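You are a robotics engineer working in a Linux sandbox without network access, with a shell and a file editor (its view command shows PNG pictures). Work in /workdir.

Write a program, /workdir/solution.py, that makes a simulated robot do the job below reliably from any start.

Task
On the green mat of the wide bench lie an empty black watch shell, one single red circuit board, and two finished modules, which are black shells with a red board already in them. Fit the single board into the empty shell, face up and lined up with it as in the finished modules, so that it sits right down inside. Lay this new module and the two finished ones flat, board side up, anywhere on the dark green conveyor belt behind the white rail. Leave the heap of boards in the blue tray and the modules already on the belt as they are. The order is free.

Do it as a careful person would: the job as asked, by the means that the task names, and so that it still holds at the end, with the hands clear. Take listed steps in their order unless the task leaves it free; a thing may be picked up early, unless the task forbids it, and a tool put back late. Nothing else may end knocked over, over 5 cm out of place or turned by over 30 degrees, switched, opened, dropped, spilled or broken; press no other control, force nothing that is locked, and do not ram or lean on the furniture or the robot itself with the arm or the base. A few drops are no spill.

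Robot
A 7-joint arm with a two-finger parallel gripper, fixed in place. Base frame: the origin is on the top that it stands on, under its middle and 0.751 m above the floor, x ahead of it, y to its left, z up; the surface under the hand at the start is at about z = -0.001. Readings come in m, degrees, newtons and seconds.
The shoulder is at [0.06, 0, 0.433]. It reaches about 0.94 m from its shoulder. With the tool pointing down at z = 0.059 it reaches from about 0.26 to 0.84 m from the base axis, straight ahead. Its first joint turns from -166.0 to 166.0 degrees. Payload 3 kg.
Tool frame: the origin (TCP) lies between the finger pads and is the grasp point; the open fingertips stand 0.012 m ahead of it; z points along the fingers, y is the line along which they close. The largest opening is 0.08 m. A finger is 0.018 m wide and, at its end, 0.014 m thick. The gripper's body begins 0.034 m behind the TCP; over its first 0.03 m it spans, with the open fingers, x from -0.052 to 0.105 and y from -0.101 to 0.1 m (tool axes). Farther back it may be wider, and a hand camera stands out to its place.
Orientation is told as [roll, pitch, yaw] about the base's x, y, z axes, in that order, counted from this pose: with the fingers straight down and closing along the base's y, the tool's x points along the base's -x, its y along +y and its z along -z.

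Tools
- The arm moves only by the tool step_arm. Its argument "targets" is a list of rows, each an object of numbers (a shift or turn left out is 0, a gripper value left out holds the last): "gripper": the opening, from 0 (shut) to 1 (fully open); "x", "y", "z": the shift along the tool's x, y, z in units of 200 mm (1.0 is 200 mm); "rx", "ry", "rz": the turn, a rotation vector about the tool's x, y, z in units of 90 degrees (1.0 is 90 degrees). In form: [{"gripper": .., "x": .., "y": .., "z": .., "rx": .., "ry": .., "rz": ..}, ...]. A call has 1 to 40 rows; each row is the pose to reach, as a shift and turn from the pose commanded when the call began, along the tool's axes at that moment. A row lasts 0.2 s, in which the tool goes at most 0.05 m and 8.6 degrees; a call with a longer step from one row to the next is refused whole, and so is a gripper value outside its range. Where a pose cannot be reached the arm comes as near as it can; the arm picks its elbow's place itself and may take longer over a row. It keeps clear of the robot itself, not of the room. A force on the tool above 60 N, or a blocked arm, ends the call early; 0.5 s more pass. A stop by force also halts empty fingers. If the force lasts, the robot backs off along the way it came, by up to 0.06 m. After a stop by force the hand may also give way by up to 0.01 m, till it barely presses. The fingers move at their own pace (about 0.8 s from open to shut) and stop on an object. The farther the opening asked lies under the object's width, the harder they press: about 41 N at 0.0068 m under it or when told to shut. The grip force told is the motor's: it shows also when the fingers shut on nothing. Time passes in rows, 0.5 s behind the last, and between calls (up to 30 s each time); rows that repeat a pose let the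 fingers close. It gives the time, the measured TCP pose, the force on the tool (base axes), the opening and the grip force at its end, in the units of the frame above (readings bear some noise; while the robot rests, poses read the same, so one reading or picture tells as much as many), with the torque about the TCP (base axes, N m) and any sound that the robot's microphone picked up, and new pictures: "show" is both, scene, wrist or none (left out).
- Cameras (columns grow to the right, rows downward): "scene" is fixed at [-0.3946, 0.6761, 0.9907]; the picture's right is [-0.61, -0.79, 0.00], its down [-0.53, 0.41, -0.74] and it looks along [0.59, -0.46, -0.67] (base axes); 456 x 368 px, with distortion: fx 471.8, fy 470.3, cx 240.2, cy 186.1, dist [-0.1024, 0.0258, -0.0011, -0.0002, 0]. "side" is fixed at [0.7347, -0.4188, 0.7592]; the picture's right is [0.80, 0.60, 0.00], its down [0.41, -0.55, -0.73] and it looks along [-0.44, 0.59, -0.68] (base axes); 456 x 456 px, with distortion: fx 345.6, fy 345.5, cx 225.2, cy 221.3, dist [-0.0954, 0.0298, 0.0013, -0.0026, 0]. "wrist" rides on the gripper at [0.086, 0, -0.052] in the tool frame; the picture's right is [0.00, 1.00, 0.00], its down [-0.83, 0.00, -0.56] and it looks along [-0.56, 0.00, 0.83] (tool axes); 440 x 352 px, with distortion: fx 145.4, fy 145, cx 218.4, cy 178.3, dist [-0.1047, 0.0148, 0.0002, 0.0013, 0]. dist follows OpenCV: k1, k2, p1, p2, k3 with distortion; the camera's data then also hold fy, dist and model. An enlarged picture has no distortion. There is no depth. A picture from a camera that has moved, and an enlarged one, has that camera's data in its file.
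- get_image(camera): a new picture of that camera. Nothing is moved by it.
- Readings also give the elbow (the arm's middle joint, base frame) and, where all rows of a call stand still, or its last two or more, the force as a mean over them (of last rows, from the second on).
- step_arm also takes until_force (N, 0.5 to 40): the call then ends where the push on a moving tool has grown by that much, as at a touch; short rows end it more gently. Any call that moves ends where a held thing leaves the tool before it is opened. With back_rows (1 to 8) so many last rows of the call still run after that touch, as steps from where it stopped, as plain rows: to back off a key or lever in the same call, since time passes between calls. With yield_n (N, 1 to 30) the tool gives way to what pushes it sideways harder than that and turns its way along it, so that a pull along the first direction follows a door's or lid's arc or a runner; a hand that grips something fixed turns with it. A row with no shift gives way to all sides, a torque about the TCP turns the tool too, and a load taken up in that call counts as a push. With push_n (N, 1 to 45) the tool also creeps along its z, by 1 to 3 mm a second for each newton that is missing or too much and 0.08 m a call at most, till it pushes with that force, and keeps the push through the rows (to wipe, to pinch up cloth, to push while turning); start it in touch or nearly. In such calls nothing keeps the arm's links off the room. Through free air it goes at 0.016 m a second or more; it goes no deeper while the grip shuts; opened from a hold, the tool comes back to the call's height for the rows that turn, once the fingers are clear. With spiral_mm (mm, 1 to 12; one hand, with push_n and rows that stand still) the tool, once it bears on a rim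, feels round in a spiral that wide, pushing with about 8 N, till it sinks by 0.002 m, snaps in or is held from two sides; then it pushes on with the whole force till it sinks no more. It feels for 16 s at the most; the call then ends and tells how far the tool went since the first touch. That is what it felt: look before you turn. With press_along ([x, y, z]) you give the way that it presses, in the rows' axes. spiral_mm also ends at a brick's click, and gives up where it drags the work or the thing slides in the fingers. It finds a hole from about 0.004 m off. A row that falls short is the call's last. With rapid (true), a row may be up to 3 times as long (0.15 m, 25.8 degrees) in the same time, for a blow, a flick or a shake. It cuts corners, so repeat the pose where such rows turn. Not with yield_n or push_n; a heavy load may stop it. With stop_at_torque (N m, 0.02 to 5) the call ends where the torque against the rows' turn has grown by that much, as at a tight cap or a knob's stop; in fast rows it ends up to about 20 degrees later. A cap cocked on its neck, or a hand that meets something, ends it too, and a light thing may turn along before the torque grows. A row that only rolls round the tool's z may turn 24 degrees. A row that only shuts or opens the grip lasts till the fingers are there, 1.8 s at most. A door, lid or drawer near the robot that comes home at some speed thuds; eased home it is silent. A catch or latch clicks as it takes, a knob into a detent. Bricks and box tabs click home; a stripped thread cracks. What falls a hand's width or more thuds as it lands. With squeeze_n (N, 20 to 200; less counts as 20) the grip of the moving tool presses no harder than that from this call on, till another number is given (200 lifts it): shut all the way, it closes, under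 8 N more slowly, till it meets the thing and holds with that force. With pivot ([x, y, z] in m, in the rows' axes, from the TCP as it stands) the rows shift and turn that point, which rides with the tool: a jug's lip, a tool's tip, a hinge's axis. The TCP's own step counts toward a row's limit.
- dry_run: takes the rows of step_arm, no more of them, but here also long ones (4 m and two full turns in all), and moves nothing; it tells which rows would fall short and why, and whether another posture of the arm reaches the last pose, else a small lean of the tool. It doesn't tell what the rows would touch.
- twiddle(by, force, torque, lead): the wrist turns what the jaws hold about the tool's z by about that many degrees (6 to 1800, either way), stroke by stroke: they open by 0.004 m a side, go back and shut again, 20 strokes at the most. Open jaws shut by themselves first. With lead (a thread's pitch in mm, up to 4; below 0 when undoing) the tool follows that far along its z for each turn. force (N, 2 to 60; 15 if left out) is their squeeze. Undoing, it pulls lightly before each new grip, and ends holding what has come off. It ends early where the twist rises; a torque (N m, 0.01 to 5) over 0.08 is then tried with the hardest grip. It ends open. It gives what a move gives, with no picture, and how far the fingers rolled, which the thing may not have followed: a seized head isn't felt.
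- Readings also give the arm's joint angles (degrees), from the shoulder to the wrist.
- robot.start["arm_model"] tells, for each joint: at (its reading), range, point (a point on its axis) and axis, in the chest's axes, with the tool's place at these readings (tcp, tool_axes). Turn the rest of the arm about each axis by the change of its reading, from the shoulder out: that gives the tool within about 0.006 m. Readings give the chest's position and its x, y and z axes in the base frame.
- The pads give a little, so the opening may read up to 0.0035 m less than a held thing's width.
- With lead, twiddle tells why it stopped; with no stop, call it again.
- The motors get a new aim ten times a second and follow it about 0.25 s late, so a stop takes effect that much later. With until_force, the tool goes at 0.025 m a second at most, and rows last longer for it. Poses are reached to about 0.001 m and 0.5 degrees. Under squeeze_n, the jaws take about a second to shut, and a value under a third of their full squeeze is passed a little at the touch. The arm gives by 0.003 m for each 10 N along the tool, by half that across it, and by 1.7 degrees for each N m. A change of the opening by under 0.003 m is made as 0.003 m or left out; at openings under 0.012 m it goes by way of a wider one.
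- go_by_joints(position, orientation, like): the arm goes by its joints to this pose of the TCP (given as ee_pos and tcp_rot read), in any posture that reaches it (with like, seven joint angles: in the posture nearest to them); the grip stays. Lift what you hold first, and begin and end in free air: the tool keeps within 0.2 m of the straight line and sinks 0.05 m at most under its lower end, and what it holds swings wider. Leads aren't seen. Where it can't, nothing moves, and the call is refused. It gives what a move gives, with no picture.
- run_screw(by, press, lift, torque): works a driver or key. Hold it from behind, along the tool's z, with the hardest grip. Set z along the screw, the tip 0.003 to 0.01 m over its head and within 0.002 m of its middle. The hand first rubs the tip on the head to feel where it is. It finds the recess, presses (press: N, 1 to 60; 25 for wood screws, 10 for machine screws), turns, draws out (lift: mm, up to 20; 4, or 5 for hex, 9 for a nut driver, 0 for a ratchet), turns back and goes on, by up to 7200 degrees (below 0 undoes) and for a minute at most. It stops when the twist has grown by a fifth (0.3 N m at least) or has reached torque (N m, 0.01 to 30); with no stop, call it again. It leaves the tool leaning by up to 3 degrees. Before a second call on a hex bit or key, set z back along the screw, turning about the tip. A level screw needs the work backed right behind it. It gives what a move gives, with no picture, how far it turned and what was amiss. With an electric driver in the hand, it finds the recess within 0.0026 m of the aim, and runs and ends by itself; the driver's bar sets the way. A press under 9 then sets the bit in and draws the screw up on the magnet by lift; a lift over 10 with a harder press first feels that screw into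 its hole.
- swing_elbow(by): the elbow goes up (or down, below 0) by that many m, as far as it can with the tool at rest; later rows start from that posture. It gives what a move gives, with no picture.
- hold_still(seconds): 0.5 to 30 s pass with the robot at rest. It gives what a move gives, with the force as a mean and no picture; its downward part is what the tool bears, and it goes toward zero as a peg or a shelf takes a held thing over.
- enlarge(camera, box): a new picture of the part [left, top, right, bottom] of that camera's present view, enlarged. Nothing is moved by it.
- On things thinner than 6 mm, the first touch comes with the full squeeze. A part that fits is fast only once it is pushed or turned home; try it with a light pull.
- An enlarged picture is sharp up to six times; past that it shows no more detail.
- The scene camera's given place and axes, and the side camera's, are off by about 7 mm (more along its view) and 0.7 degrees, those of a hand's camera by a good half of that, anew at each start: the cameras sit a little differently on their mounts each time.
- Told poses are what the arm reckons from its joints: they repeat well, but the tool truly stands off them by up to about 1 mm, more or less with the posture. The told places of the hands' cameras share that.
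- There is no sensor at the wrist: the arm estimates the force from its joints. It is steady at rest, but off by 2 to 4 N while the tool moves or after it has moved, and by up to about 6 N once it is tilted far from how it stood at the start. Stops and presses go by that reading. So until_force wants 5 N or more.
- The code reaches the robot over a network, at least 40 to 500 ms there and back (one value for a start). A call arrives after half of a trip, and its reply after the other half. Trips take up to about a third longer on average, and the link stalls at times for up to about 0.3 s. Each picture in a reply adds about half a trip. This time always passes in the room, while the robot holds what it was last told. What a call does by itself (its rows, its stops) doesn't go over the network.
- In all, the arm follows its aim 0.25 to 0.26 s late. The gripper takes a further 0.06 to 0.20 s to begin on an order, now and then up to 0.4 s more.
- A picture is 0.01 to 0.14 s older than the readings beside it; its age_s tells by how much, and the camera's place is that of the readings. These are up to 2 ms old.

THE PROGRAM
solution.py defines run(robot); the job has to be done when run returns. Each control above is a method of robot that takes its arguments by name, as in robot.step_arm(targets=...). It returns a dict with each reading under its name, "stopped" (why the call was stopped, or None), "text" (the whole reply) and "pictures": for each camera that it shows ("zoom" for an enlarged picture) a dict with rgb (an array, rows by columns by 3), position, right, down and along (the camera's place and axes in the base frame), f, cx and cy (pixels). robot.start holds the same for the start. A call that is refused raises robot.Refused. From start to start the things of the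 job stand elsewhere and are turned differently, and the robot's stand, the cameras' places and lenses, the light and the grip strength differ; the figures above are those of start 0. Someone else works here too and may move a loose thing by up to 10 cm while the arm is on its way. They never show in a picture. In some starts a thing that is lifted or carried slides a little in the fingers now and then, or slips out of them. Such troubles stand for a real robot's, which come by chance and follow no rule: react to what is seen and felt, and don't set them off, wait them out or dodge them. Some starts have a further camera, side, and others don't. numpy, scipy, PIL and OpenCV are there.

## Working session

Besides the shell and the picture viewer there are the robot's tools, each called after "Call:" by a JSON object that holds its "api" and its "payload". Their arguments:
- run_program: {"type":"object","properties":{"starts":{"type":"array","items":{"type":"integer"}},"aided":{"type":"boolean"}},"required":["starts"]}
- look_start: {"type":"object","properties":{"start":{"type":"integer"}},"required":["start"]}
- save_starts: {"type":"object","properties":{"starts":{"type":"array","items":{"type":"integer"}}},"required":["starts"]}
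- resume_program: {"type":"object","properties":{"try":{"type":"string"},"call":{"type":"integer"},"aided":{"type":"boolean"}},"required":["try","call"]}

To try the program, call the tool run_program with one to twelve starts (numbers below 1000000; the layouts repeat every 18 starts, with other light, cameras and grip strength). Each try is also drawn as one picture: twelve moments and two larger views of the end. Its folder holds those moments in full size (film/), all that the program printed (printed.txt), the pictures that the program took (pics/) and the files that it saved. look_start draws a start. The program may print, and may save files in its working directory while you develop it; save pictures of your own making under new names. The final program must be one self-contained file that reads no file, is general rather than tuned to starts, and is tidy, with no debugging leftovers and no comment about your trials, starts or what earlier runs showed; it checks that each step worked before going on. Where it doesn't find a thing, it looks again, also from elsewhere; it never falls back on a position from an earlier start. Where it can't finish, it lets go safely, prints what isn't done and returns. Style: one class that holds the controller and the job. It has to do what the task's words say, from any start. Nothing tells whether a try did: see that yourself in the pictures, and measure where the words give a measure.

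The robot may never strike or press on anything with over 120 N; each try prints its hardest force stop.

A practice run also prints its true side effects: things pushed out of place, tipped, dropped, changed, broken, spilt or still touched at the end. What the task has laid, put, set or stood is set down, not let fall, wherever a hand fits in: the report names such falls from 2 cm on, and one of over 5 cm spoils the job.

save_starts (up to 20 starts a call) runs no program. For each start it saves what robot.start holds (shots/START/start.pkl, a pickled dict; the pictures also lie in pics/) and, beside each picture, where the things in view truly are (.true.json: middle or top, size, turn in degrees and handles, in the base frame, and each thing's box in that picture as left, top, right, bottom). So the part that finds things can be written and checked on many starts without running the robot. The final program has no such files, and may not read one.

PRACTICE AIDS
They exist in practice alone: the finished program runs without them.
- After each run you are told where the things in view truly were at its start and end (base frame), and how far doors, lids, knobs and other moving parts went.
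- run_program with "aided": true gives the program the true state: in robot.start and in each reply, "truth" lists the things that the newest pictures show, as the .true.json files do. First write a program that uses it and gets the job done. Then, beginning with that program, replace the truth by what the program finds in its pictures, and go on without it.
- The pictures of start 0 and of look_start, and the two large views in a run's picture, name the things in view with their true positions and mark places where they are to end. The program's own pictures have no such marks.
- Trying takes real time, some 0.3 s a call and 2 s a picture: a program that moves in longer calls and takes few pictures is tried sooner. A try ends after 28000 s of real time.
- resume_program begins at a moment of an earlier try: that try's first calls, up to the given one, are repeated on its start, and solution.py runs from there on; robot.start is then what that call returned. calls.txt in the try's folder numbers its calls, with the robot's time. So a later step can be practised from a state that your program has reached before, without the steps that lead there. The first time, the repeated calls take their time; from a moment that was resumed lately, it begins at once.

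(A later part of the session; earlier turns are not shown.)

```bash
cd /workdir && cat src/c_job.py
```

```text
# ---------------------------------------------------------------- the job

TOOL_DOWN = np.diag([-1.0, 1.0, -1.0])      # the tool's axes at zero yaw, pitch and roll
TIPS = 0.0127                               # the fingertips stand this far below the TCP
HAND = np.array([(0, 0.07, 0.035), (0, -0.07, 0.035), (-0.075, 0, 0.04), (0.01, 0, 0.045)])
CLEAR_ROWS = 205                            # rows of the wrist picture above the fingers
RIM, SEAT, LOOSE = 0.009, -0.0044, 0.0018   # rim over mat, seated board over rim, loose over mat
HOME = 0.0067                               # fingertips on a seated board are lower than this
LIFT = 0.026                                # fingertips over the mat while the hand crosses it
OVERHEAD = 0.40                             # TCP height that clears all that stands on the mat
SHELF = 0.37                                # the underside of the shelf over the belt
RISE_DEPTH, TURN_DEPTH, LAY_DEPTH = -0.19, -0.11, 0.048   # distances behind the rail's middle
FOLDED, REACH = 0.31, 0.755                 # the arm's easy range round the first joint's axis
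BATTERY = np.array([0.0325, 0.0014, 0, 7.3, 0, 0])        # in the board's frame
SHELL_GRIP = np.array([0.0095, 0, 0, 0, 0, 0])            # clear of the motor
LEAN_SHIFT = np.array([0.14, 0, 0.12]) * MM               # of a grip, per degree of lean
MODULES = 3


class WatchJob:
    """Drives the arm, keeps what is known of the bench, and does the job.

    A step that finds something amiss raises RuntimeError; the job then looks at the mat afresh.
    """

    def __init__(self, robot):
        self.robot = robot
        self.model = robot.start['arm_model']
        self.chest = np.array(robot.start['chest position'])
        self.shoulder = self.chest + self.model['point'][0]
        self.mount, self.scale, self.calibrated = np.zeros(6), 1.0, False
        self.gains = {}                     # each camera's white balance
        self.mat = 0.0                      # height, set by touch
        self.rail = None                    # yaw and distance
        self.middle = None                  # of the work
        self.room = None                    # map of the distance from tall things
        self.gap = None                     # map of the distance from things on the belt
        self.held = None                    # the held board's pose in the hand
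        self.source = None                  # where the hand took it
        self.parts = []                     # as last seen from overhead
        self.shell = None                   # the empty shell's last pose
        self.snapped = False                # the board was heard to snap in
        self.fitted = False                 # the loose board is pressed home
        self.laid = 0
        self.tool = np.zeros(6)             # the measured pose; its yaw counts on past half a turn
        self.read(robot.start)
        self.first_tool = self.tool

    # ------------------------------------------------------------ moving

    def read(self, reply):
        """Take in a reply's readings and sounds, and notice a lost part."""
        roll, pitch, yaw = reply['tcp_rot']
        self.tool = np.r_[reply['ee_pos'], self.tool[3] + wrap(yaw - self.tool[3]), pitch, roll]
        self.joints = np.array(reply['joint angles'], float)
        self.opening = reply['opening']
        self.snapped |= 'snap' in str(reply.get('heard'))
        if 'pop' in str(reply.get('heard')):
            self.snapped = self.fitted = False
        if self.held is not None and (self.opening < 0.008 or reply['finger_force'] < 3
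                                      or 'left the tool' in str(reply['stopped'])):
            self.held = None
            raise RuntimeError('a part slipped out of the fingers')
        return reply

    def rows(self, poses):
        """Poses as rows for step_arm."""
        axes, rows = turn(*self.tool[3:]) @ TOOL_DOWN, []
        for pose in poses:
            shift = (pose[:3] - self.tool[:3]) @ axes
            spin = Rotation.from_matrix(axes.T @ turn(*pose[3:]) @ TOOL_DOWN)
            values = np.r_[shift / 0.2, spin.as_rotvec(degrees=True) / 90]
            rows.append(dict(zip(('x', 'y', 'z', 'rx', 'ry', 'rz'), map(float, values))))
        return rows

    def step(self, poses, **options):
        """Pass through poses; tells whether the arm got through without a stop."""
        return not self.read(self.robot.step_arm(targets=self.rows(poses), **options))['stopped']

    def line(self, goal, **options):
        """Go straight to a pose, easing in and out."""
        way = goal - self.tool
        pace = 0.04 if self.held is None else 0.015
        count = int(max(np.linalg.norm(way[:3]) / pace, np.linalg.norm(way[3:]) / 7.5)) + 1
        shares = np.cumsum(np.r_[0.5, np.ones(count - 1), 0.5]) / count
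        poses = self.tool + np.outer(shares, way)
        for k in range(0, len(poses), 20):
            if not self.step(poses[k:k + 20], **options):
                raise RuntimeError('a move was stopped')

    def nearby(self, pose):
        """The pose, with its yaw counted from the tool's."""
        return np.r_[pose[:3], self.tool[3] + wrap(pose[3] - self.tool[3]), pose[4:]]

    def settle(self, goal, tolerance=0.0008):
        """Go to a pose close by, and correct for the joints' friction."""
        goal = self.nearby(goal)
        for gain in (1.0, 0.7, 0.7, 0.7):
            error = goal - self.tool
            near = max(apart(goal, self.tool), abs(error[2]) - 0.0003) < tolerance
            if near and np.abs(error[3:]).max() < 0.6:
                return
            self.line(self.tool + gain * error)
        if apart(goal, self.tool) > tolerance + 0.003:
            raise RuntimeError('a pose is out of reach')

    def cruise(self):
        """The TCP's height for crossing the mat."""
        return self.mat + TIPS + LIFT

    def rise(self):
        self.settle(at_height(self.tool, self.cruise()), 0.002)

    def feel_down(self, z):
        """Sink towards a height; tells whether the hand was stopped twice at the same place."""
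        stop = np.inf
        for _ in range(6):
            count = int(np.clip((self.tool[2] - z) / 0.002 + 2, 2, 40))
            heights = np.linspace(self.tool[2], z, count)[1:]
            if self.step([at_height(self.tool, h) for h in heights], until_force=6):
                return False
            if stop - self.tool[2] < 0.0006:
                break
            stop = self.tool[2]
        return True

    def jaws(self, width):
        rows = [{'gripper': min(width / 0.08, 1.0)}] * 2
        self.read(self.robot.step_arm(targets=rows, squeeze_n=25))

    def bearing(self, point):
        x, y = point[:2] - self.shoulder[:2]
        return np.degrees(np.arctan2(y, x))

    def on_bench(self, along, depth):
        """The point so far along the rail and behind it."""
        return turn(self.rail[0])[:2, :2] @ [along, self.rail[1] + depth]

    def along(self, points):
        return points[..., :2] @ turn(self.rail[0])[:2, 0]

    def depth(self, points):
        return points[..., :2] @ turn(self.rail[0])[:2, 1] - self.rail[1]

    def grid(self):
        return level_grid(0, TICKS, TICKS, self.mat)

    def open_spot(self, near, depth=TURN_DEPTH, avoid=()):
        """The nearest place where the hand and wrist have room to turn, clear of some parts."""
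        grid = self.grid()
        radius = apart(grid, self.shoulder)
        lack = np.max([0.18 - self.room, self.depth(grid) - depth, 0.36 - radius, radius - 0.68,
                       *(3 * (0.08 - apart(grid, part.pose)) for part in avoid)], axis=0)
        cost = apart(grid, near) + 5 * np.maximum(lack, 0)
        return grid.reshape(-1, 3)[cost.argmin(), :2]

    def leeway(self, pose):
        """How far the hand at a pose stays from tall things and from the ends of its reach."""
        centres = pose[:2] + HAND[:, :2] @ turn(pose[3])[:2, :2].T
        radius = apart(pose, self.shoulder)
        return min((look_up(self.room, centres) - HAND[:, 2]).min(),
                   3 * (REACH + 0.01 - radius), radius - 0.2, 0.03)

    def unwound(self, goal):
        """The pose, with its yaw counted so that the wrist can turn to it.

        A folded arm rather turns clockwise past its last joint's end, which tucks the wrist in.
        """
        centre = self.bearing(goal) + np.interp(apart(goal, self.shoulder), (0.36, 0.46), (25, 45))
        if abs(self.nearby(goal)[3] - centre) < 185:
            return self.nearby(goal)
        return np.r_[goal[:3], centre + wrap(goal[3] - centre), goal[4:]]

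    def in_reach(self, pose):
        """Whether the arm can bring the fingertips down to the mat at a pose."""
        goal = at_height(self.unwound(pose), self.mat + TIPS)
        via = level(self.open_spot(goal), self.cruise(), goal[3])
        path = np.vstack([np.linspace(self.tool, via, 33)[1:], np.linspace(via, goal, 9)[1:]])
        return 'would fall short' not in self.robot.dry_run(targets=self.rows(path))

    def easiest(self, poses, favourite=None):
        """Of poses that serve alike, one in reach, with much leeway and little twist or lean."""
        def cost(pose):
            twist = abs(wrap(pose[3] - self.bearing(pose) - 30))
            return 2e-5 * twist + 0.002 * pose[4] - self.leeway(pose) - 0.012 * (pose is favourite)

        poses = sorted(poses, key=cost)
        return next((p for p in poses if self.leeway(p) > -0.02 and self.in_reach(p)), poses[0])

    def take_posture(self, pose, joints):
        self.read(self.robot.go_by_joints(position=pose[:3].tolist(), like=joints.tolist(),
                                          orientation=wrap(pose[:2:-1]).tolist()))

    def pose_elbow(self, goal):
        """Swing the elbow so that the wrist and forearm will clear the furniture at the goal."""
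        def posture(pose, roll):
            return solve_joints(self.model, self.joints, pose[:3] - self.chest,
                                turn(*pose[3:]) @ TOOL_DOWN, roll)

        def clearance(roll):
            joints = posture(goal, roll)
            if joints is None:
                return -1.0
            centres, radii = forearm_balls(self.model, joints)
            centres = centres + self.chest
            before, below = -0.01 - self.depth(centres), self.mat + SHELF - centres[:, 2]
            shelf = np.where(np.minimum(before, below) > 0, np.hypot(before, below),
                             np.maximum(before, below))
            return min((shelf - radii).min(), (look_up(self.room, centres) - radii)[:2].min(), 0.04)

        now = self.joints[4]
        if clearance(now) > 0.035:
            return
        roll = max(range(-60, 61, 15), key=lambda r: clearance(r) - 1e-4 * abs(r))
        here = self.tool
        for share in np.linspace(0, 1, round(abs(roll - now) / 25) + 1)[1:]:
            joints = posture(here, now + share * (roll - now))
            if joints is not None:
                self.take_posture(here, joints)

    def travel(self, goal):
        """Cross the mat at the height of travel; large turns are made where there is room."""
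        goal = self.unwound(goal)
        far = apart(goal, self.tool) > 0.07 or abs(goal[3] - self.tool[3]) > 25
        if far or self.tool[2] < goal[2] - 0.005:
            self.rise()
        if far:
            self.creep(level(self.open_spot(self.tool), self.cruise(), self.tool[3]))
            self.creep(level(self.open_spot(goal), self.cruise(), goal[3]))
            self.pose_elbow(goal)
        self.creep(goal)

    def creep(self, goal):
        """Go straight to a pose; slowly and by feel if the way is tight."""
        if np.abs((goal - self.tool) / [MM, MM, MM, 0.5, 0.5, 0.5]).max() > 3:
            tight = min(map(self.leeway, np.linspace(self.tool, goal, 12))) < 0.01
            self.line(goal, **({'until_force': 12} if tight else {}))

    # ------------------------------------------------------------ looking

    def balance_colours(self):
        """Learn the colour casts of plain and enlarged wrist pictures from the white hand."""
        rgb = self.robot.start['pictures']['wrist']['rgb']
        height, width = rgb.shape[:2]
        body = [int(0.45 * width), int(0.9 * height), int(0.55 * width), height]
        enlarged = self.robot.enlarge(camera='wrist', box=body)['pictures']['zoom']['rgb']
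        self.gains = {'wrist': white_balance(rgb), 'zoom': white_balance(enlarged)}

    def view(self, camera, picture):
        view = remount(picture, self.mount if camera in ('wrist', 'zoom') else np.zeros(6))
        view['scenery'] = picture['rgb'].astype(np.float32) * self.gains.get(camera, 1)
        if camera == 'wrist':
            view['scenery'][CLEAR_ROWS:] = np.nan
        view['channels'] = channels(view['scenery'])
        return view

    def look(self, camera='wrist'):
        return self.view(camera, self.robot.get_image(camera=camera)['pictures'][camera])

    def zoom(self, centre, radius):
        """An enlarged wrist view of a level disc."""
        first = remount(self.robot.start['pictures']['wrist'], self.mount)
        ring = centre[:3] + radius * np.array([turn(a)[:, 0] for a in range(0, 360, 30)])
        in_hand = (ring - self.tool[:3]) @ turn(*self.tool[3:])
        pixels = project(first, self.first_tool[:3] + in_hand @ turn(*self.first_tool[3:]).T)
        size = np.array(first['rgb'].shape[1::-1])
        low, high = np.clip([pixels.min(axis=0), pixels.max(axis=0)], 0, size)
        half = size * max(((high - low) / size).max(), 1 / 6) / 2
        middle = np.clip((low + high) / 2, half, size - half)
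        frame = [int(x) for x in np.r_[middle - half, middle + half]]
        return self.view('zoom', self.robot.enlarge(camera='wrist', box=frame)['pictures']['zoom'])

    def identify(self, view, spot, radius):
        """The loose board, empty shell or module that a view shows within radius of a spot."""
        centre = np.r_[spot[:2], self.mat + RIM * self.scale]
        as_shell, shell = search(view, EMPTY_SHELL, centre, radius, self.scale)
        if as_shell > 0.42 and not shows_red(view, shell):
            return SimpleNamespace(kind='shell', pose=shell, view=view)
        as_board, board = search(view, BOARD, centre - [0, 0, 0.006], radius, self.scale)
        if as_board < 0.22 or not shows_red(view, board):
            return None
        framed = search(view, SHELL, board[:3] - [0, 0, SEAT], 0.003, self.scale, [board[3]])[0]
        return SimpleNamespace(kind='module' if framed > 0.52 else 'board', pose=board, view=view)

    def measure(self, spot):
        """Identify the part at a spot close under the camera and fit its pose, or give None."""
        radius = 0.018 if self.calibrated else 0.026
        picture = self.zoom(np.r_[spot[:2], self.mat + RIM], radius + 0.025)
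        best, found = 0.5, None
        for shift in [0] if self.calibrated else np.arange(-0.02, 0.021, 0.005):
            view = remount(picture, self.mount + [0, 0, shift, 0, 0, 0])
< truncated lines 294-495 >
... has moved')
        self.feel_down(self.mat + TIPS - 0.014)
        ground = self.tool[2] - TIPS
        if ground < self.mat - (0.002 if self.depth(grip) < -0.05 else 0.01):
            self.calibrated = False
            raise RuntimeError('the ground beside the part is lower than expected')
        if ground > grip[2] + 0.003:
            raise RuntimeError('something is in the way beside the part')
        self.settle(at_height(grip, max(ground + 0.0007, grip[2] - 0.001) + TIPS), 0.0005)
        self.jaws(0.0)
        if abs(self.opening - width) > 0.004:
            raise RuntimeError('the fingers missed the part')
        self.held, self.source = relative(self.tool, part.pose), self.tool
        return by_battery

    def take(self, part):
        """Lift a part. A shell's low, bevelled wall holds poorly, so a module whose battery is
        hard to reach is first drawn out into the open, close over the mat."""
        if not self.grip(part):
            crowded = any(apart(other.pose, self.tool) < 0.18 for other in self.others())
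            self.line(at_height(self.tool, self.cruise() if crowded else self.tool[2] + 0.005))
            self.creep(np.r_[self.open_spot(self.tool, avoid=self.others()), self.tool[2:]])
            part.pose = compose(self.tool, self.held)
            self.set_down()
            part.pose = self.visit(part).pose
            self.grip(part)
        self.rise()
        view = self.zoom(compose(self.tool, self.held), 0.036)
        board = self.check_hold(view)
        if part.kind == 'module' and not self.in_shell(view, board, play=0.005):
            self.shell, self.snapped, self.fitted = part.pose, False, False
            raise RuntimeError('a board has come up without its shell')

    def others(self):
        """The parts that were seen from overhead, without the one last picked up."""
        return [part for part in self.parts if apart(part.pose, self.source) > 0.04]

    def board_at(self, pose, view=None):
        """The exact pose of a board that ought to be about at a pose, or None."""
        view = view or self.zoom(pose, 0.036)
        rough = search(view, BOARD, pose[:3], 0.012, self.scale, pose[3] + np.arange(-28, 29, 4))[1]
        fits = [fit(view, BOARD, guess, self.scale, [0.004, 0.004, 0.004, 6, 8, 4])
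                for guess in (pose, np.r_[rough[:4], pose[4:]])]
        found, agree, _ = max(fits, key=lambda result: result[1])
        return found if agree > 0.45 else None

    def check_hold(self, view=None, must_see=True):
        """See how the part sits between the fingers now; gives its board's pose."""
        pose = self.board_at(compose(self.tool, self.held), view)
        if pose is not None:
            self.held = relative(self.tool, pose)
        elif must_see:
            raise RuntimeError('the part is not in the hand as it should be')
        return pose

    def carrying(self, pose):
        """The tool's pose that brings the held board to a pose."""
        tool = compose(pose, relative(self.held, np.zeros(6)))
        if np.abs(tool[4:]).max() > 14:
            raise RuntimeError('the part hangs askew in the fingers')
        return tool

    def set_down(self):
        """Lower what is held till it stands, let go and rise."""
        if not self.feel_down(self.mat + TIPS - 0.014):
            raise RuntimeError('nothing was felt under the part')
        self.release()

    def release(self):
        """Open the fingers and rise; shut ones, which may stand inside a shell, rise first."""
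        self.held = None
        if self.opening < 0.003:
            self.rise()
        self.jaws(self.opening + 0.01)
        self.rise()

    def let_go(self):
        """After trouble: put a part that is still held back where it was, and free the hand."""
        if self.held is not None:
            self.attempt(self.travel, at_height(self.source, self.cruise()))
        if self.held is not None:
            self.attempt(self.feel_down, self.mat + TIPS - 0.014)
        if self.tool[2] < self.mat + 0.1:
            self.attempt(self.release)

    # ------------------------------------------------------------ the steps

    def find_shell(self):
        """With the board in the hand, go beside the empty shell and measure it."""
        for k in range(4):
            above = level(self.shell, self.mat + LIFT, self.shell[3])
            poses = [self.carrying(compose(above, np.array([x, y, 0, 0, 0, 0])))
                     for x, y in ((0.045, 0), (0.01, 0.045), (0.01, -0.052))]
            poses.sort(key=lambda p: max(self.depth(p), 0) - self.leeway(p))
            self.travel(poses[k % 2])
            self.check_hold()
            part = self.measure(self.shell)
            if part is not None and part.kind == 'shell':
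                self.shell = level(part.pose, part.pose[2], part.pose[3])
                return
            self.look_around()
        raise RuntimeError('the empty shell cannot be measured')

    def look_around(self):
        """Search the mat round the shell's last place, turning the hand over it."""
        for twist in (None, 0, 90, 180, -90):
            if twist is not None:
                pose = level(self.shell, self.cruise(), self.bearing(self.shell) + twist)
                if self.leeway(pose) < 0:
                    continue
                self.travel(pose)
            centre = np.r_[self.shell[:2], self.mat + RIM * self.scale]
            score, pose = search(self.look(), FLOOR, centre, 0.13, self.scale, range(0, 360, 6))
            part = self.identify(self.zoom(pose, 0.04), pose, 0.015) if score > 0.4 else None
            if part is not None and part.kind == 'shell':
                self.shell = part.pose
                return
        raise RuntimeError('the empty shell is not where it was')

    def shell_under(self, view, board, guess, least=0.6):
        """The pose of the shell that a board partly hides, or None."""
        corners = np.c_[BOARD_OUTLINE * MM * self.scale, np.zeros(len(BOARD_OUTLINE))]
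        hidden = project(view, board[:3] + corners @ turn(*board[3:]).T).astype(np.float32)
        yaws = guess[3] + np.arange(-12, 13, 3)
        rough = search(view, SHELL, guess[:3], 0.006, self.scale, yaws)[1]
        slack = [0.003, 0.003, 0.0005, 5, 0.3, 0.3]
        fits = [fit(view, SHELL, start, self.scale, slack, hidden) for start in (guess, rough)]
        pose, agree, _ = max(fits, key=lambda result: result[1])
        return pose if agree > least else None

    def line_up(self):
        """Bring the held board just over the shell's opening, by what the camera shows of both."""
        for height in (0.008, 0.003, 0.003, 0.003, 0.003):
            target = level(self.shell, self.shell[2] + height, self.shell[3])
            self.settle(self.carrying(target), height / 8)
            view = self.zoom(self.shell, 0.034)
            board = self.check_hold(view)
            shell = self.shell_under(view, board, self.shell)
            if shell is None:
                return False
            self.shell = level(shell, self.shell[2], shell[3])
            off = relative(self.shell, board)
            if height < 0.005 and np.abs(off[:2]).max() < 0.0005 and abs(off[3]) < 1:
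                break
        return True

    def insert(self):
        """Lower the held board into the shell, and let go of it there."""
        for _ in range(3):
            self.find_shell()
            self.travel(self.carrying(level(self.shell, self.mat + LIFT, self.shell[3])))
            for _ in range(3):
                if not self.line_up():
                    break
                self.feel_down(self.tool[2] - 0.012)
                if self.snapped or self.check_hold()[2] < self.shell[2] - 0.0012:
                    self.release()
                    return
                self.line(self.tool + [0, 0, 0.007, 0, 0, 0])
        raise RuntimeError('the board does not go into the shell')

    def press(self, module):
        """Push a module's board home with the shut fingertips, no harder than it takes."""
        self.jaws(0.0)
        pose = self.easiest([self.viewpoint(module.pose, module.pose[3] + a, 0) for a in (90, -90)])
        self.travel(self.viewpoint(module.pose, pose[3], 0.02))
        board = self.board_at(module.pose)
        if board is None or apart(board, module.pose) > 0.003:
            raise RuntimeError('the new module has moved')
        self.settle(pose, 0.002)
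        self.settle(level(pose, board[2] + TIPS + 0.007, pose[3]), 0.0005)
        if not self.feel_down(board[2] + TIPS - 0.005):
            raise RuntimeError('the board was not felt')
        touch = self.tool
        for force, deeper in ((22, 0), (33, 0), (45, 0), (0, 0.0015), (0, 0.0015)):
            aim = np.r_[touch[:2] if force else self.tool[:2], self.tool[2] - deeper, touch[3:]]
            moved = self.step([aim] * 8, **({'push_n': force} if force else {}))
            self.fitted = self.snapped or self.tool[2] - TIPS - self.mat < HOME * self.scale
            if not moved or self.snapped or (self.fitted and touch[2] - self.tool[2] > 0.0012):
                break
        self.step([at_height(self.tool, self.tool[2] + 0.002 * k) for k in range(1, 12)])
        self.rise()
        if not self.fitted:
            raise RuntimeError('the board does not go right down in the shell')

    def complete(self, part):
        """Make a finished module of a part, as far as it is not one yet."""
        shells = [other.pose for other in self.parts if other.kind == 'shell']
        at_shell = self.shell is not None and apart(self.shell, part.pose) < 0.03
        if part.kind == 'board' and (shells or not self.fitted):
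            if not shells and self.shell is None:
                raise RuntimeError('the empty shell is not to be seen')
            self.shell, self.fitted, at_shell = (shells + [self.shell])[0], False, True
            self.take(part)
            self.snapped = False
            self.insert()
            self.parts = [other for other in self.parts if other.kind != 'shell']
            part = self.visit(SimpleNamespace(kind='module', pose=self.shell))
        if part.kind == 'shell':
            self.shell = part.pose
        if part.kind == 'shell' or (part.kind == 'board' and not self.fitted):
            raise RuntimeError('the board is not in its shell')
        proud = part.pose[2] - self.mat > (RIM + SEAT) * self.scale + 0.0008
        if self.shell is not None and not self.fitted and (at_shell or proud):
            self.press(part)
            part = self.visit(part)
            if part.kind != 'module':
                self.fitted = False
                raise RuntimeError('the pressed board is not lined up with its shell')
        return part

    def outline(self, pose):
        """Points round a module's shell, motor and battery."""
        return pose[:3] + MODULE_ENDS * self.scale @ turn(pose[3]).T

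    def belt_place(self):
        """A free place for the held module's board on the belt, a little behind the rail."""
        places = []
        for twist in (0, 90, 180, 270):
            depth = LAY_DEPTH - (MODULE_ENDS @ turn(twist)[1]).min()
            places += [level(self.on_bench(along, depth), self.mat + LIFT, self.rail[0] + twist)
                       for along in self.along(self.middle) + np.arange(-0.3, 0.3, 0.01)]
        gap = np.min([self.gap, *(apart(self.grid(), p.pose) - 0.04 for p in self.others())], 0)

        def merit(place):
            tool = self.unwound(self.carrying(place))
            wound = max(abs(tool[3] - self.bearing(tool) - 45) - 110, 0)
            return (3 * min(look_up(gap, self.outline(place)).min(), 0.025) + self.leeway(tool)
                    - 0.03 * apart(place, self.middle) - 0.1 * self.depth(tool)
                    - 2e-5 * abs(tool[3] - self.tool[3]) - 5e-4 * wound)

        return max(places, key=merit)

    def on_belt(self, module):
        """Whether a module lies flat behind the rail, with its battery and motor."""
        depths = self.depth(self.outline(module.pose))
        return depths.min() > 0.03 and np.abs(module.pose[4:]).max() < 8

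    def deliver(self, module):
        """Lay a module on the belt, unless it lies there already."""
        if not self.on_belt(module):
            self.take(SimpleNamespace(kind='module', pose=module.pose))
            place = self.belt_place()
            self.travel(self.carrying(place))
            self.check_hold(must_see=False)
            self.settle(self.carrying(level(place, self.mat + 0.018, place[3])), 0.002)
            self.set_down()
            module = self.measure(place)
            if module is None or module.kind == 'shell' or not self.on_belt(module):
                raise RuntimeError('the module is not seen lying flat on the belt')
        for centre, radius in ((module.pose, 0.028), (compose(module.pose, BATTERY), 0.014)):
            self.gap = np.clip(apart(self.grid(), centre) - radius, 0, self.gap)
        self.laid += 1

    def work(self, postponed):
        """Look at the mat and do all that can be done; the first so many parts come last."""
        self.parts, laid = self.survey(), self.laid
        if not self.parts:
            return
        self.come_down()
        if not self.calibrated:
            self.feel_mat()
            parts = sorted(self.parts, key=lambda p: apart(p.pose, self.open_spot(p.pose))
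                           + 0.03 * (p.kind != 'board'))
            self.calibrate(parts[postponed % len(parts)])
        parts = sorted((part for part in self.parts if part.kind != 'shell'),
                       key=lambda p: (p.kind != 'board', -self.depth(p.pose)))
        for part in np.roll(parts, -postponed):
            self.deliver(self.complete(self.visit(part)))
        if self.laid == laid:
            raise RuntimeError('a part is missing')

    def attempt(self, step, *arguments):
        """Do a step; tells whether it went through."""
        try:
            step(*arguments)
        except (RuntimeError, ValueError, self.robot.Refused) as trouble:
            print(f'Trouble: {trouble}.')
            return False
        return True

    def run(self):
        troubles = []                       # how many modules had been laid at each
        ready = self.attempt(self.balance_colours) and self.attempt(self.find_bench)
        while ready and troubles.count(self.laid) < 8:
            if not self.attempt(self.work, troubles.count(self.laid) // 2):
                troubles.append(self.laid)
                self.let_go()
            elif not self.parts:
                break
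        if not self.fitted:
            print('Not done: the loose board was not seen to sit right down in the shell.')
        if self.laid < MODULES or self.parts:
            print(f'Not done: {self.laid} of {MODULES} modules are laid on the belt, and '
                  f'{len(self.parts)} parts were last seen off it.')


def run(robot):
    WatchJob(robot).run()
```

```bash
cd /workdir && sed -n 290,500p src/c_job.py
```

```text
        picture = self.zoom(np.r_[spot[:2], self.mat + RIM], radius + 0.025)
        best, found = 0.5, None
        for shift in [0] if self.calibrated else np.arange(-0.02, 0.021, 0.005):
            view = remount(picture, self.mount + [0, 0, shift, 0, 0, 0])
            part = self.identify(view, spot, radius)
            if part is not None:
                model, tilt = (SHELL, 0.5) if part.kind == 'shell' else (BOARD, 4)
                part.pose, agree, part.edges = fit(part.view, model, part.pose, self.scale,
                                                   [0.004, 0.004, 0.004, 6, tilt, tilt])
                if agree > best:
                    best, found = agree, part
        if found is not None and found.kind != 'shell':
            found.kind = 'module' if self.in_shell(found.view, found.pose) else 'board'
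        return found

    def in_shell(self, view, board, play=0.002):
        """Whether a board lies inside a shell, lined up with it."""
        guess = compose(board, np.array([0, 0, -0.9 * SEAT, 0, 0, 0]))
        shell = self.shell_under(view, board, guess, least=0.45)
        return (shell is not None and apart(shell, board) < play
                and abs(wrap(shell[3] - board[3])) < 4)

    def viewpoint(self, pose, yaw, beyond=0.033):
        """A pose of the hand that has a part between the camera and the fingers."""
        return level(pose[:2] + beyond * turn(yaw)[:2, 0], self.cruise(), yaw)

    def visit(self, part):
        """Go to a part and measure it, from other sides too if need be."""
        if self.opening < 0.022:
            self.jaws(0.034)
        first = self.viewpoint(part.pose, self.best_grip(part)[3])
        others = [self.viewpoint(part.pose, first[3] + a, 0.05) for a in (24, -24)]
        for pose in [first] + [p for p in others if self.leeway(p) > 0]:
            self.travel(pose)
            seen = self.measure(part.pose)
            if seen is not None:
                return seen
        raise RuntimeError(f'the {part.kind} is not where it was')

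    def calibrate(self, part):
        """Find how the wrist camera sits, and the parts' scale, from views round one part."""
        part = self.visit(part)
        sightings, yaw = [part], self.tool[3]
        way = np.sign(self.bearing(self.tool) + 45 - yaw)
        for angle, beyond in ((0, 0.075), (55, 0.045), (110, 0.033), (-55, 0.045), (-110, 0.033)):
            pose = self.viewpoint(part.pose, yaw + way * angle, beyond)
            if len(sightings) < 4 and self.leeway(pose) > 0:
                self.travel(pose)
                seen = self.measure(part.pose)
                if seen is not None:
                    sightings.append(seen)
        if len(sightings) < 3:
            raise RuntimeError('too few views to calibrate the camera')
        height = {'board': LOOSE, 'shell': RIM, 'module': RIM + SEAT}[part.kind]
        guess = np.r_[np.zeros(6), 1.0, 0.0, level(part.pose, self.mat + height, part.pose[3])]
        slack = np.r_[0.004, 0.004, 0.007, [0.006] * 3, 0.02, SWELL, 0.01, 0.01, 0.0003, 5, 2, 2]

        def errors(x):
            mount, (scale, swell), pose = np.split(guess + slack * x, [6, 8])
            return np.concatenate([misfit(remount(s.view, mount), s.edges, pose, scale, swell)
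                                   for s in sightings])

        x = least_squares(lambda x: np.r_[errors(x), x], np.zeros(len(guess))).x
        if errors(x).std() > 0.4:
            raise RuntimeError(f'the views of the {part.kind} do not agree')
        self.mount, (self.scale, _), _ = np.split(guess + slack * x, [6, 8])
        self.calibrated = True

    def find_bench(self):
        """Find the rail, and bring the hand out from beside the shelf and up."""
        views = [self.view(*item) for item in self.robot.start['pictures'].items()]
        for twist in (-40, 80, 0):
            *self.rail, length = find_rail(views, self.mat, np.arange(-180, 180, 1.5),
                                           np.arange(0.2, 1.2, 0.006))
            if length > 0.2:
                break
            self.line(self.tool + [0, 0, 0, twist, 0, 0], until_force=10)
            views += [self.look(), self.look('scene')]
        else:
            raise RuntimeError('the rail is not to be seen')
        scene = self.robot.start['pictures']['scene']
        eye, sight = np.array(scene['position']), np.array(scene['along'])
        self.middle = (eye - sight * eye[2] / sight[2])[:2]
        if self.depth(self.tool) > RISE_DEPTH:
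            self.line(np.r_[self.on_bench(self.along(self.tool), RISE_DEPTH), self.tool[2:]])
        self.line(at_height(self.tool, OVERHEAD))

    def chart(self, views):
        """From overhead views, refine the rail and map tall things and what is on the belt."""
        yaw, distance = self.rail
        self.rail = find_rail(views, self.mat, yaw + np.arange(-4, 4.1, 0.4),
                              distance + np.arange(-0.12, 0.12, 0.003))[:2]
        grid = self.grid()
        depth, votes = self.depth(grid), 0
        for view in views:
            covered, seen = covered_ground(view, grid, depth)
            votes = votes + 2 * covered - seen
        blocked = votes >= 0
        # What stands upright at the rail hides a strip right across the belt.
        upright = bulk((blocked & (depth > RAIL_BAND)) | (depth > 0.14), 0.008, 0.1)
        self.room = distance_from((bulk(blocked, 0.034, 0.014) | upright) & (depth < 0.09))
        self.gap = distance_from(bulk(blocked & (depth > RAIL_BAND) & (depth < 0.115), 0.008, 0))

    def scan(self, view, parts):
        """Add to parts what an overhead view shows lying loose on the mat or by the rail."""
        grid = self.grid()
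        depth = self.depth(grid)
        field = ((self.room > np.where(depth < -0.05, 0.012, 0.06)) & (self.gap > 0.015)
                 & (depth < 0.12) & (apart(grid, self.shoulder) < REACH + 0.05))
        covered = covered_ground(view, grid, depth)[0] & field
        for _ in range(10):
            for part in parts:
                covered &= apart(grid, part.pose) > 0.03
            width = distance_from(~covered)
            if width.max() < 0.012 or self.all_found(parts):
                return
            merit = width - 0.03 * apart(grid, self.middle) - (width < 0.012)
            spot = grid.reshape(-1, 3)[merit.argmax()]
            part = self.identify(self.zoom(spot, 0.055), spot, 0.03)
            new = part and all(apart(part.pose, other.pose) > 0.022 for other in parts)
            if new and look_up(field, part.pose):
                parts.append(part)
            else:
                covered &= apart(grid, spot) > 0.03

    def all_found(self, parts):
        kinds = [part.kind for part in parts]
        return (kinds.count('board') == kinds.count('shell') and self.laid < MODULES
                and self.laid + kinds.count('module') + kinds.count('board') >= MODULES)

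    def overhead(self, shift, twist):
        """A wrist view from high over the middle of the work."""
        if self.tool[2] < OVERHEAD - 0.05:
            self.travel(level(self.open_spot(self.middle, RISE_DEPTH), self.tool[2], self.tool[3]))
            self.line(level(self.tool, OVERHEAD, self.bearing(self.tool)))
        spot = self.on_bench(self.along(self.middle) + shift, RISE_DEPTH - 0.02)
        self.line(level(spot, OVERHEAD, self.bearing(spot) + twist))
        return self.look()

    def survey(self):
        """Find the parts that are not yet on the belt."""
        parts = []
        if self.room is None:
            view = self.overhead(0, 0)
            self.chart([view])
            self.scan(view, parts)
            if parts:
                self.middle = np.mean([part.pose[:2] for part in parts], axis=0)
            views = [self.overhead(0, twist) for twist in (-90, 100, 0)]
            self.chart(views)
            parts = [p for p in parts if look_up(self.room, p.pose) > 0 and self.depth(p.pose) < 0]
            for view in views:
                self.scan(view, parts)
        for shift, twist in ((0, 0), (0, -80), (0, 90), (0.15, 40), (-0.15, -40)):
            if self.all_found(parts):
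                break
            self.scan(self.overhead(shift, twist), parts)
            if self.laid >= MODULES:
                break
        return parts

    def come_down(self):
        """From overhead to the height of travel, starting with the elbow upright."""
        spot = self.open_spot(self.middle, RISE_DEPTH)
        above = level(spot, OVERHEAD, self.bearing(spot))
        self.line(above)
        self.take_posture(above, np.r_[above[3], self.joints[1:] * [1, 0, 1, 0, 1, 0]])
        self.line(level(spot, self.cruise() + 0.01, self.tool[3]))

    def feel_mat(self):
        """Find the mat's height by touching it between the parts."""
        self.jaws(0.0)
        self.creep(level(self.open_spot(self.middle, avoid=self.parts), *self.tool[2:4]))
        if not self.feel_down(self.mat + TIPS - 0.03):
            raise RuntimeError('the mat was not felt')
        self.mat = self.tool[2] - TIPS
        self.rise()

    # ------------------------------------------------------------ handling

    def best_grip(self, part):
        """Where the fingertips take a part: by its battery, or else across its shell."""
        def place(offset):
            underside = -0.0005 if part.kind == 'board' else -RIM - SEAT
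            return compose(part.pose, level(offset * self.scale, underside, offset[3]))

        battery, shell = place(BATTERY), place(SHELL_GRIP)
        if part.kind == 'board':
            return battery
        grips = [np.r_[shell[:3] + turn(yaw) @ LEAN_SHIFT * lean, yaw, lean, 0]
                 for yaw in (shell[3], shell[3] + 180) for lean in (0, 12, 20)]
        if apart(battery, self.shoulder) > min(apart(shell, self.shoulder), FOLDED):
            grips.append(battery)
        return self.easiest(grips, battery)

    def grip(self, part):
        """Shut the fingers on the part under the camera; tells whether they hold its battery."""
        grip = self.best_grip(part)
        by_battery = apart(grip, part.pose) > 0.02
        width = (0.016 if by_battery else 0.033) * self.scale
        self.jaws(width + 0.014)
        self.travel(at_height(grip, self.cruise()))
        self.settle(at_height(grip, grip[2] + TIPS + 0.014))
        again = self.board_at(part.pose)
        if again is None or apart(again, part.pose) > 0.003:
            raise RuntimeError('the part has moved')
        self.feel_down(self.mat + TIPS - 0.014)
        ground = self.tool[2] - TIPS
        if ground < self.mat - (0.002 if self.depth(grip) < -0.05 else 0.01):
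            self.calibrated = False
            raise RuntimeError('the ground beside the part is lower than expected')
```

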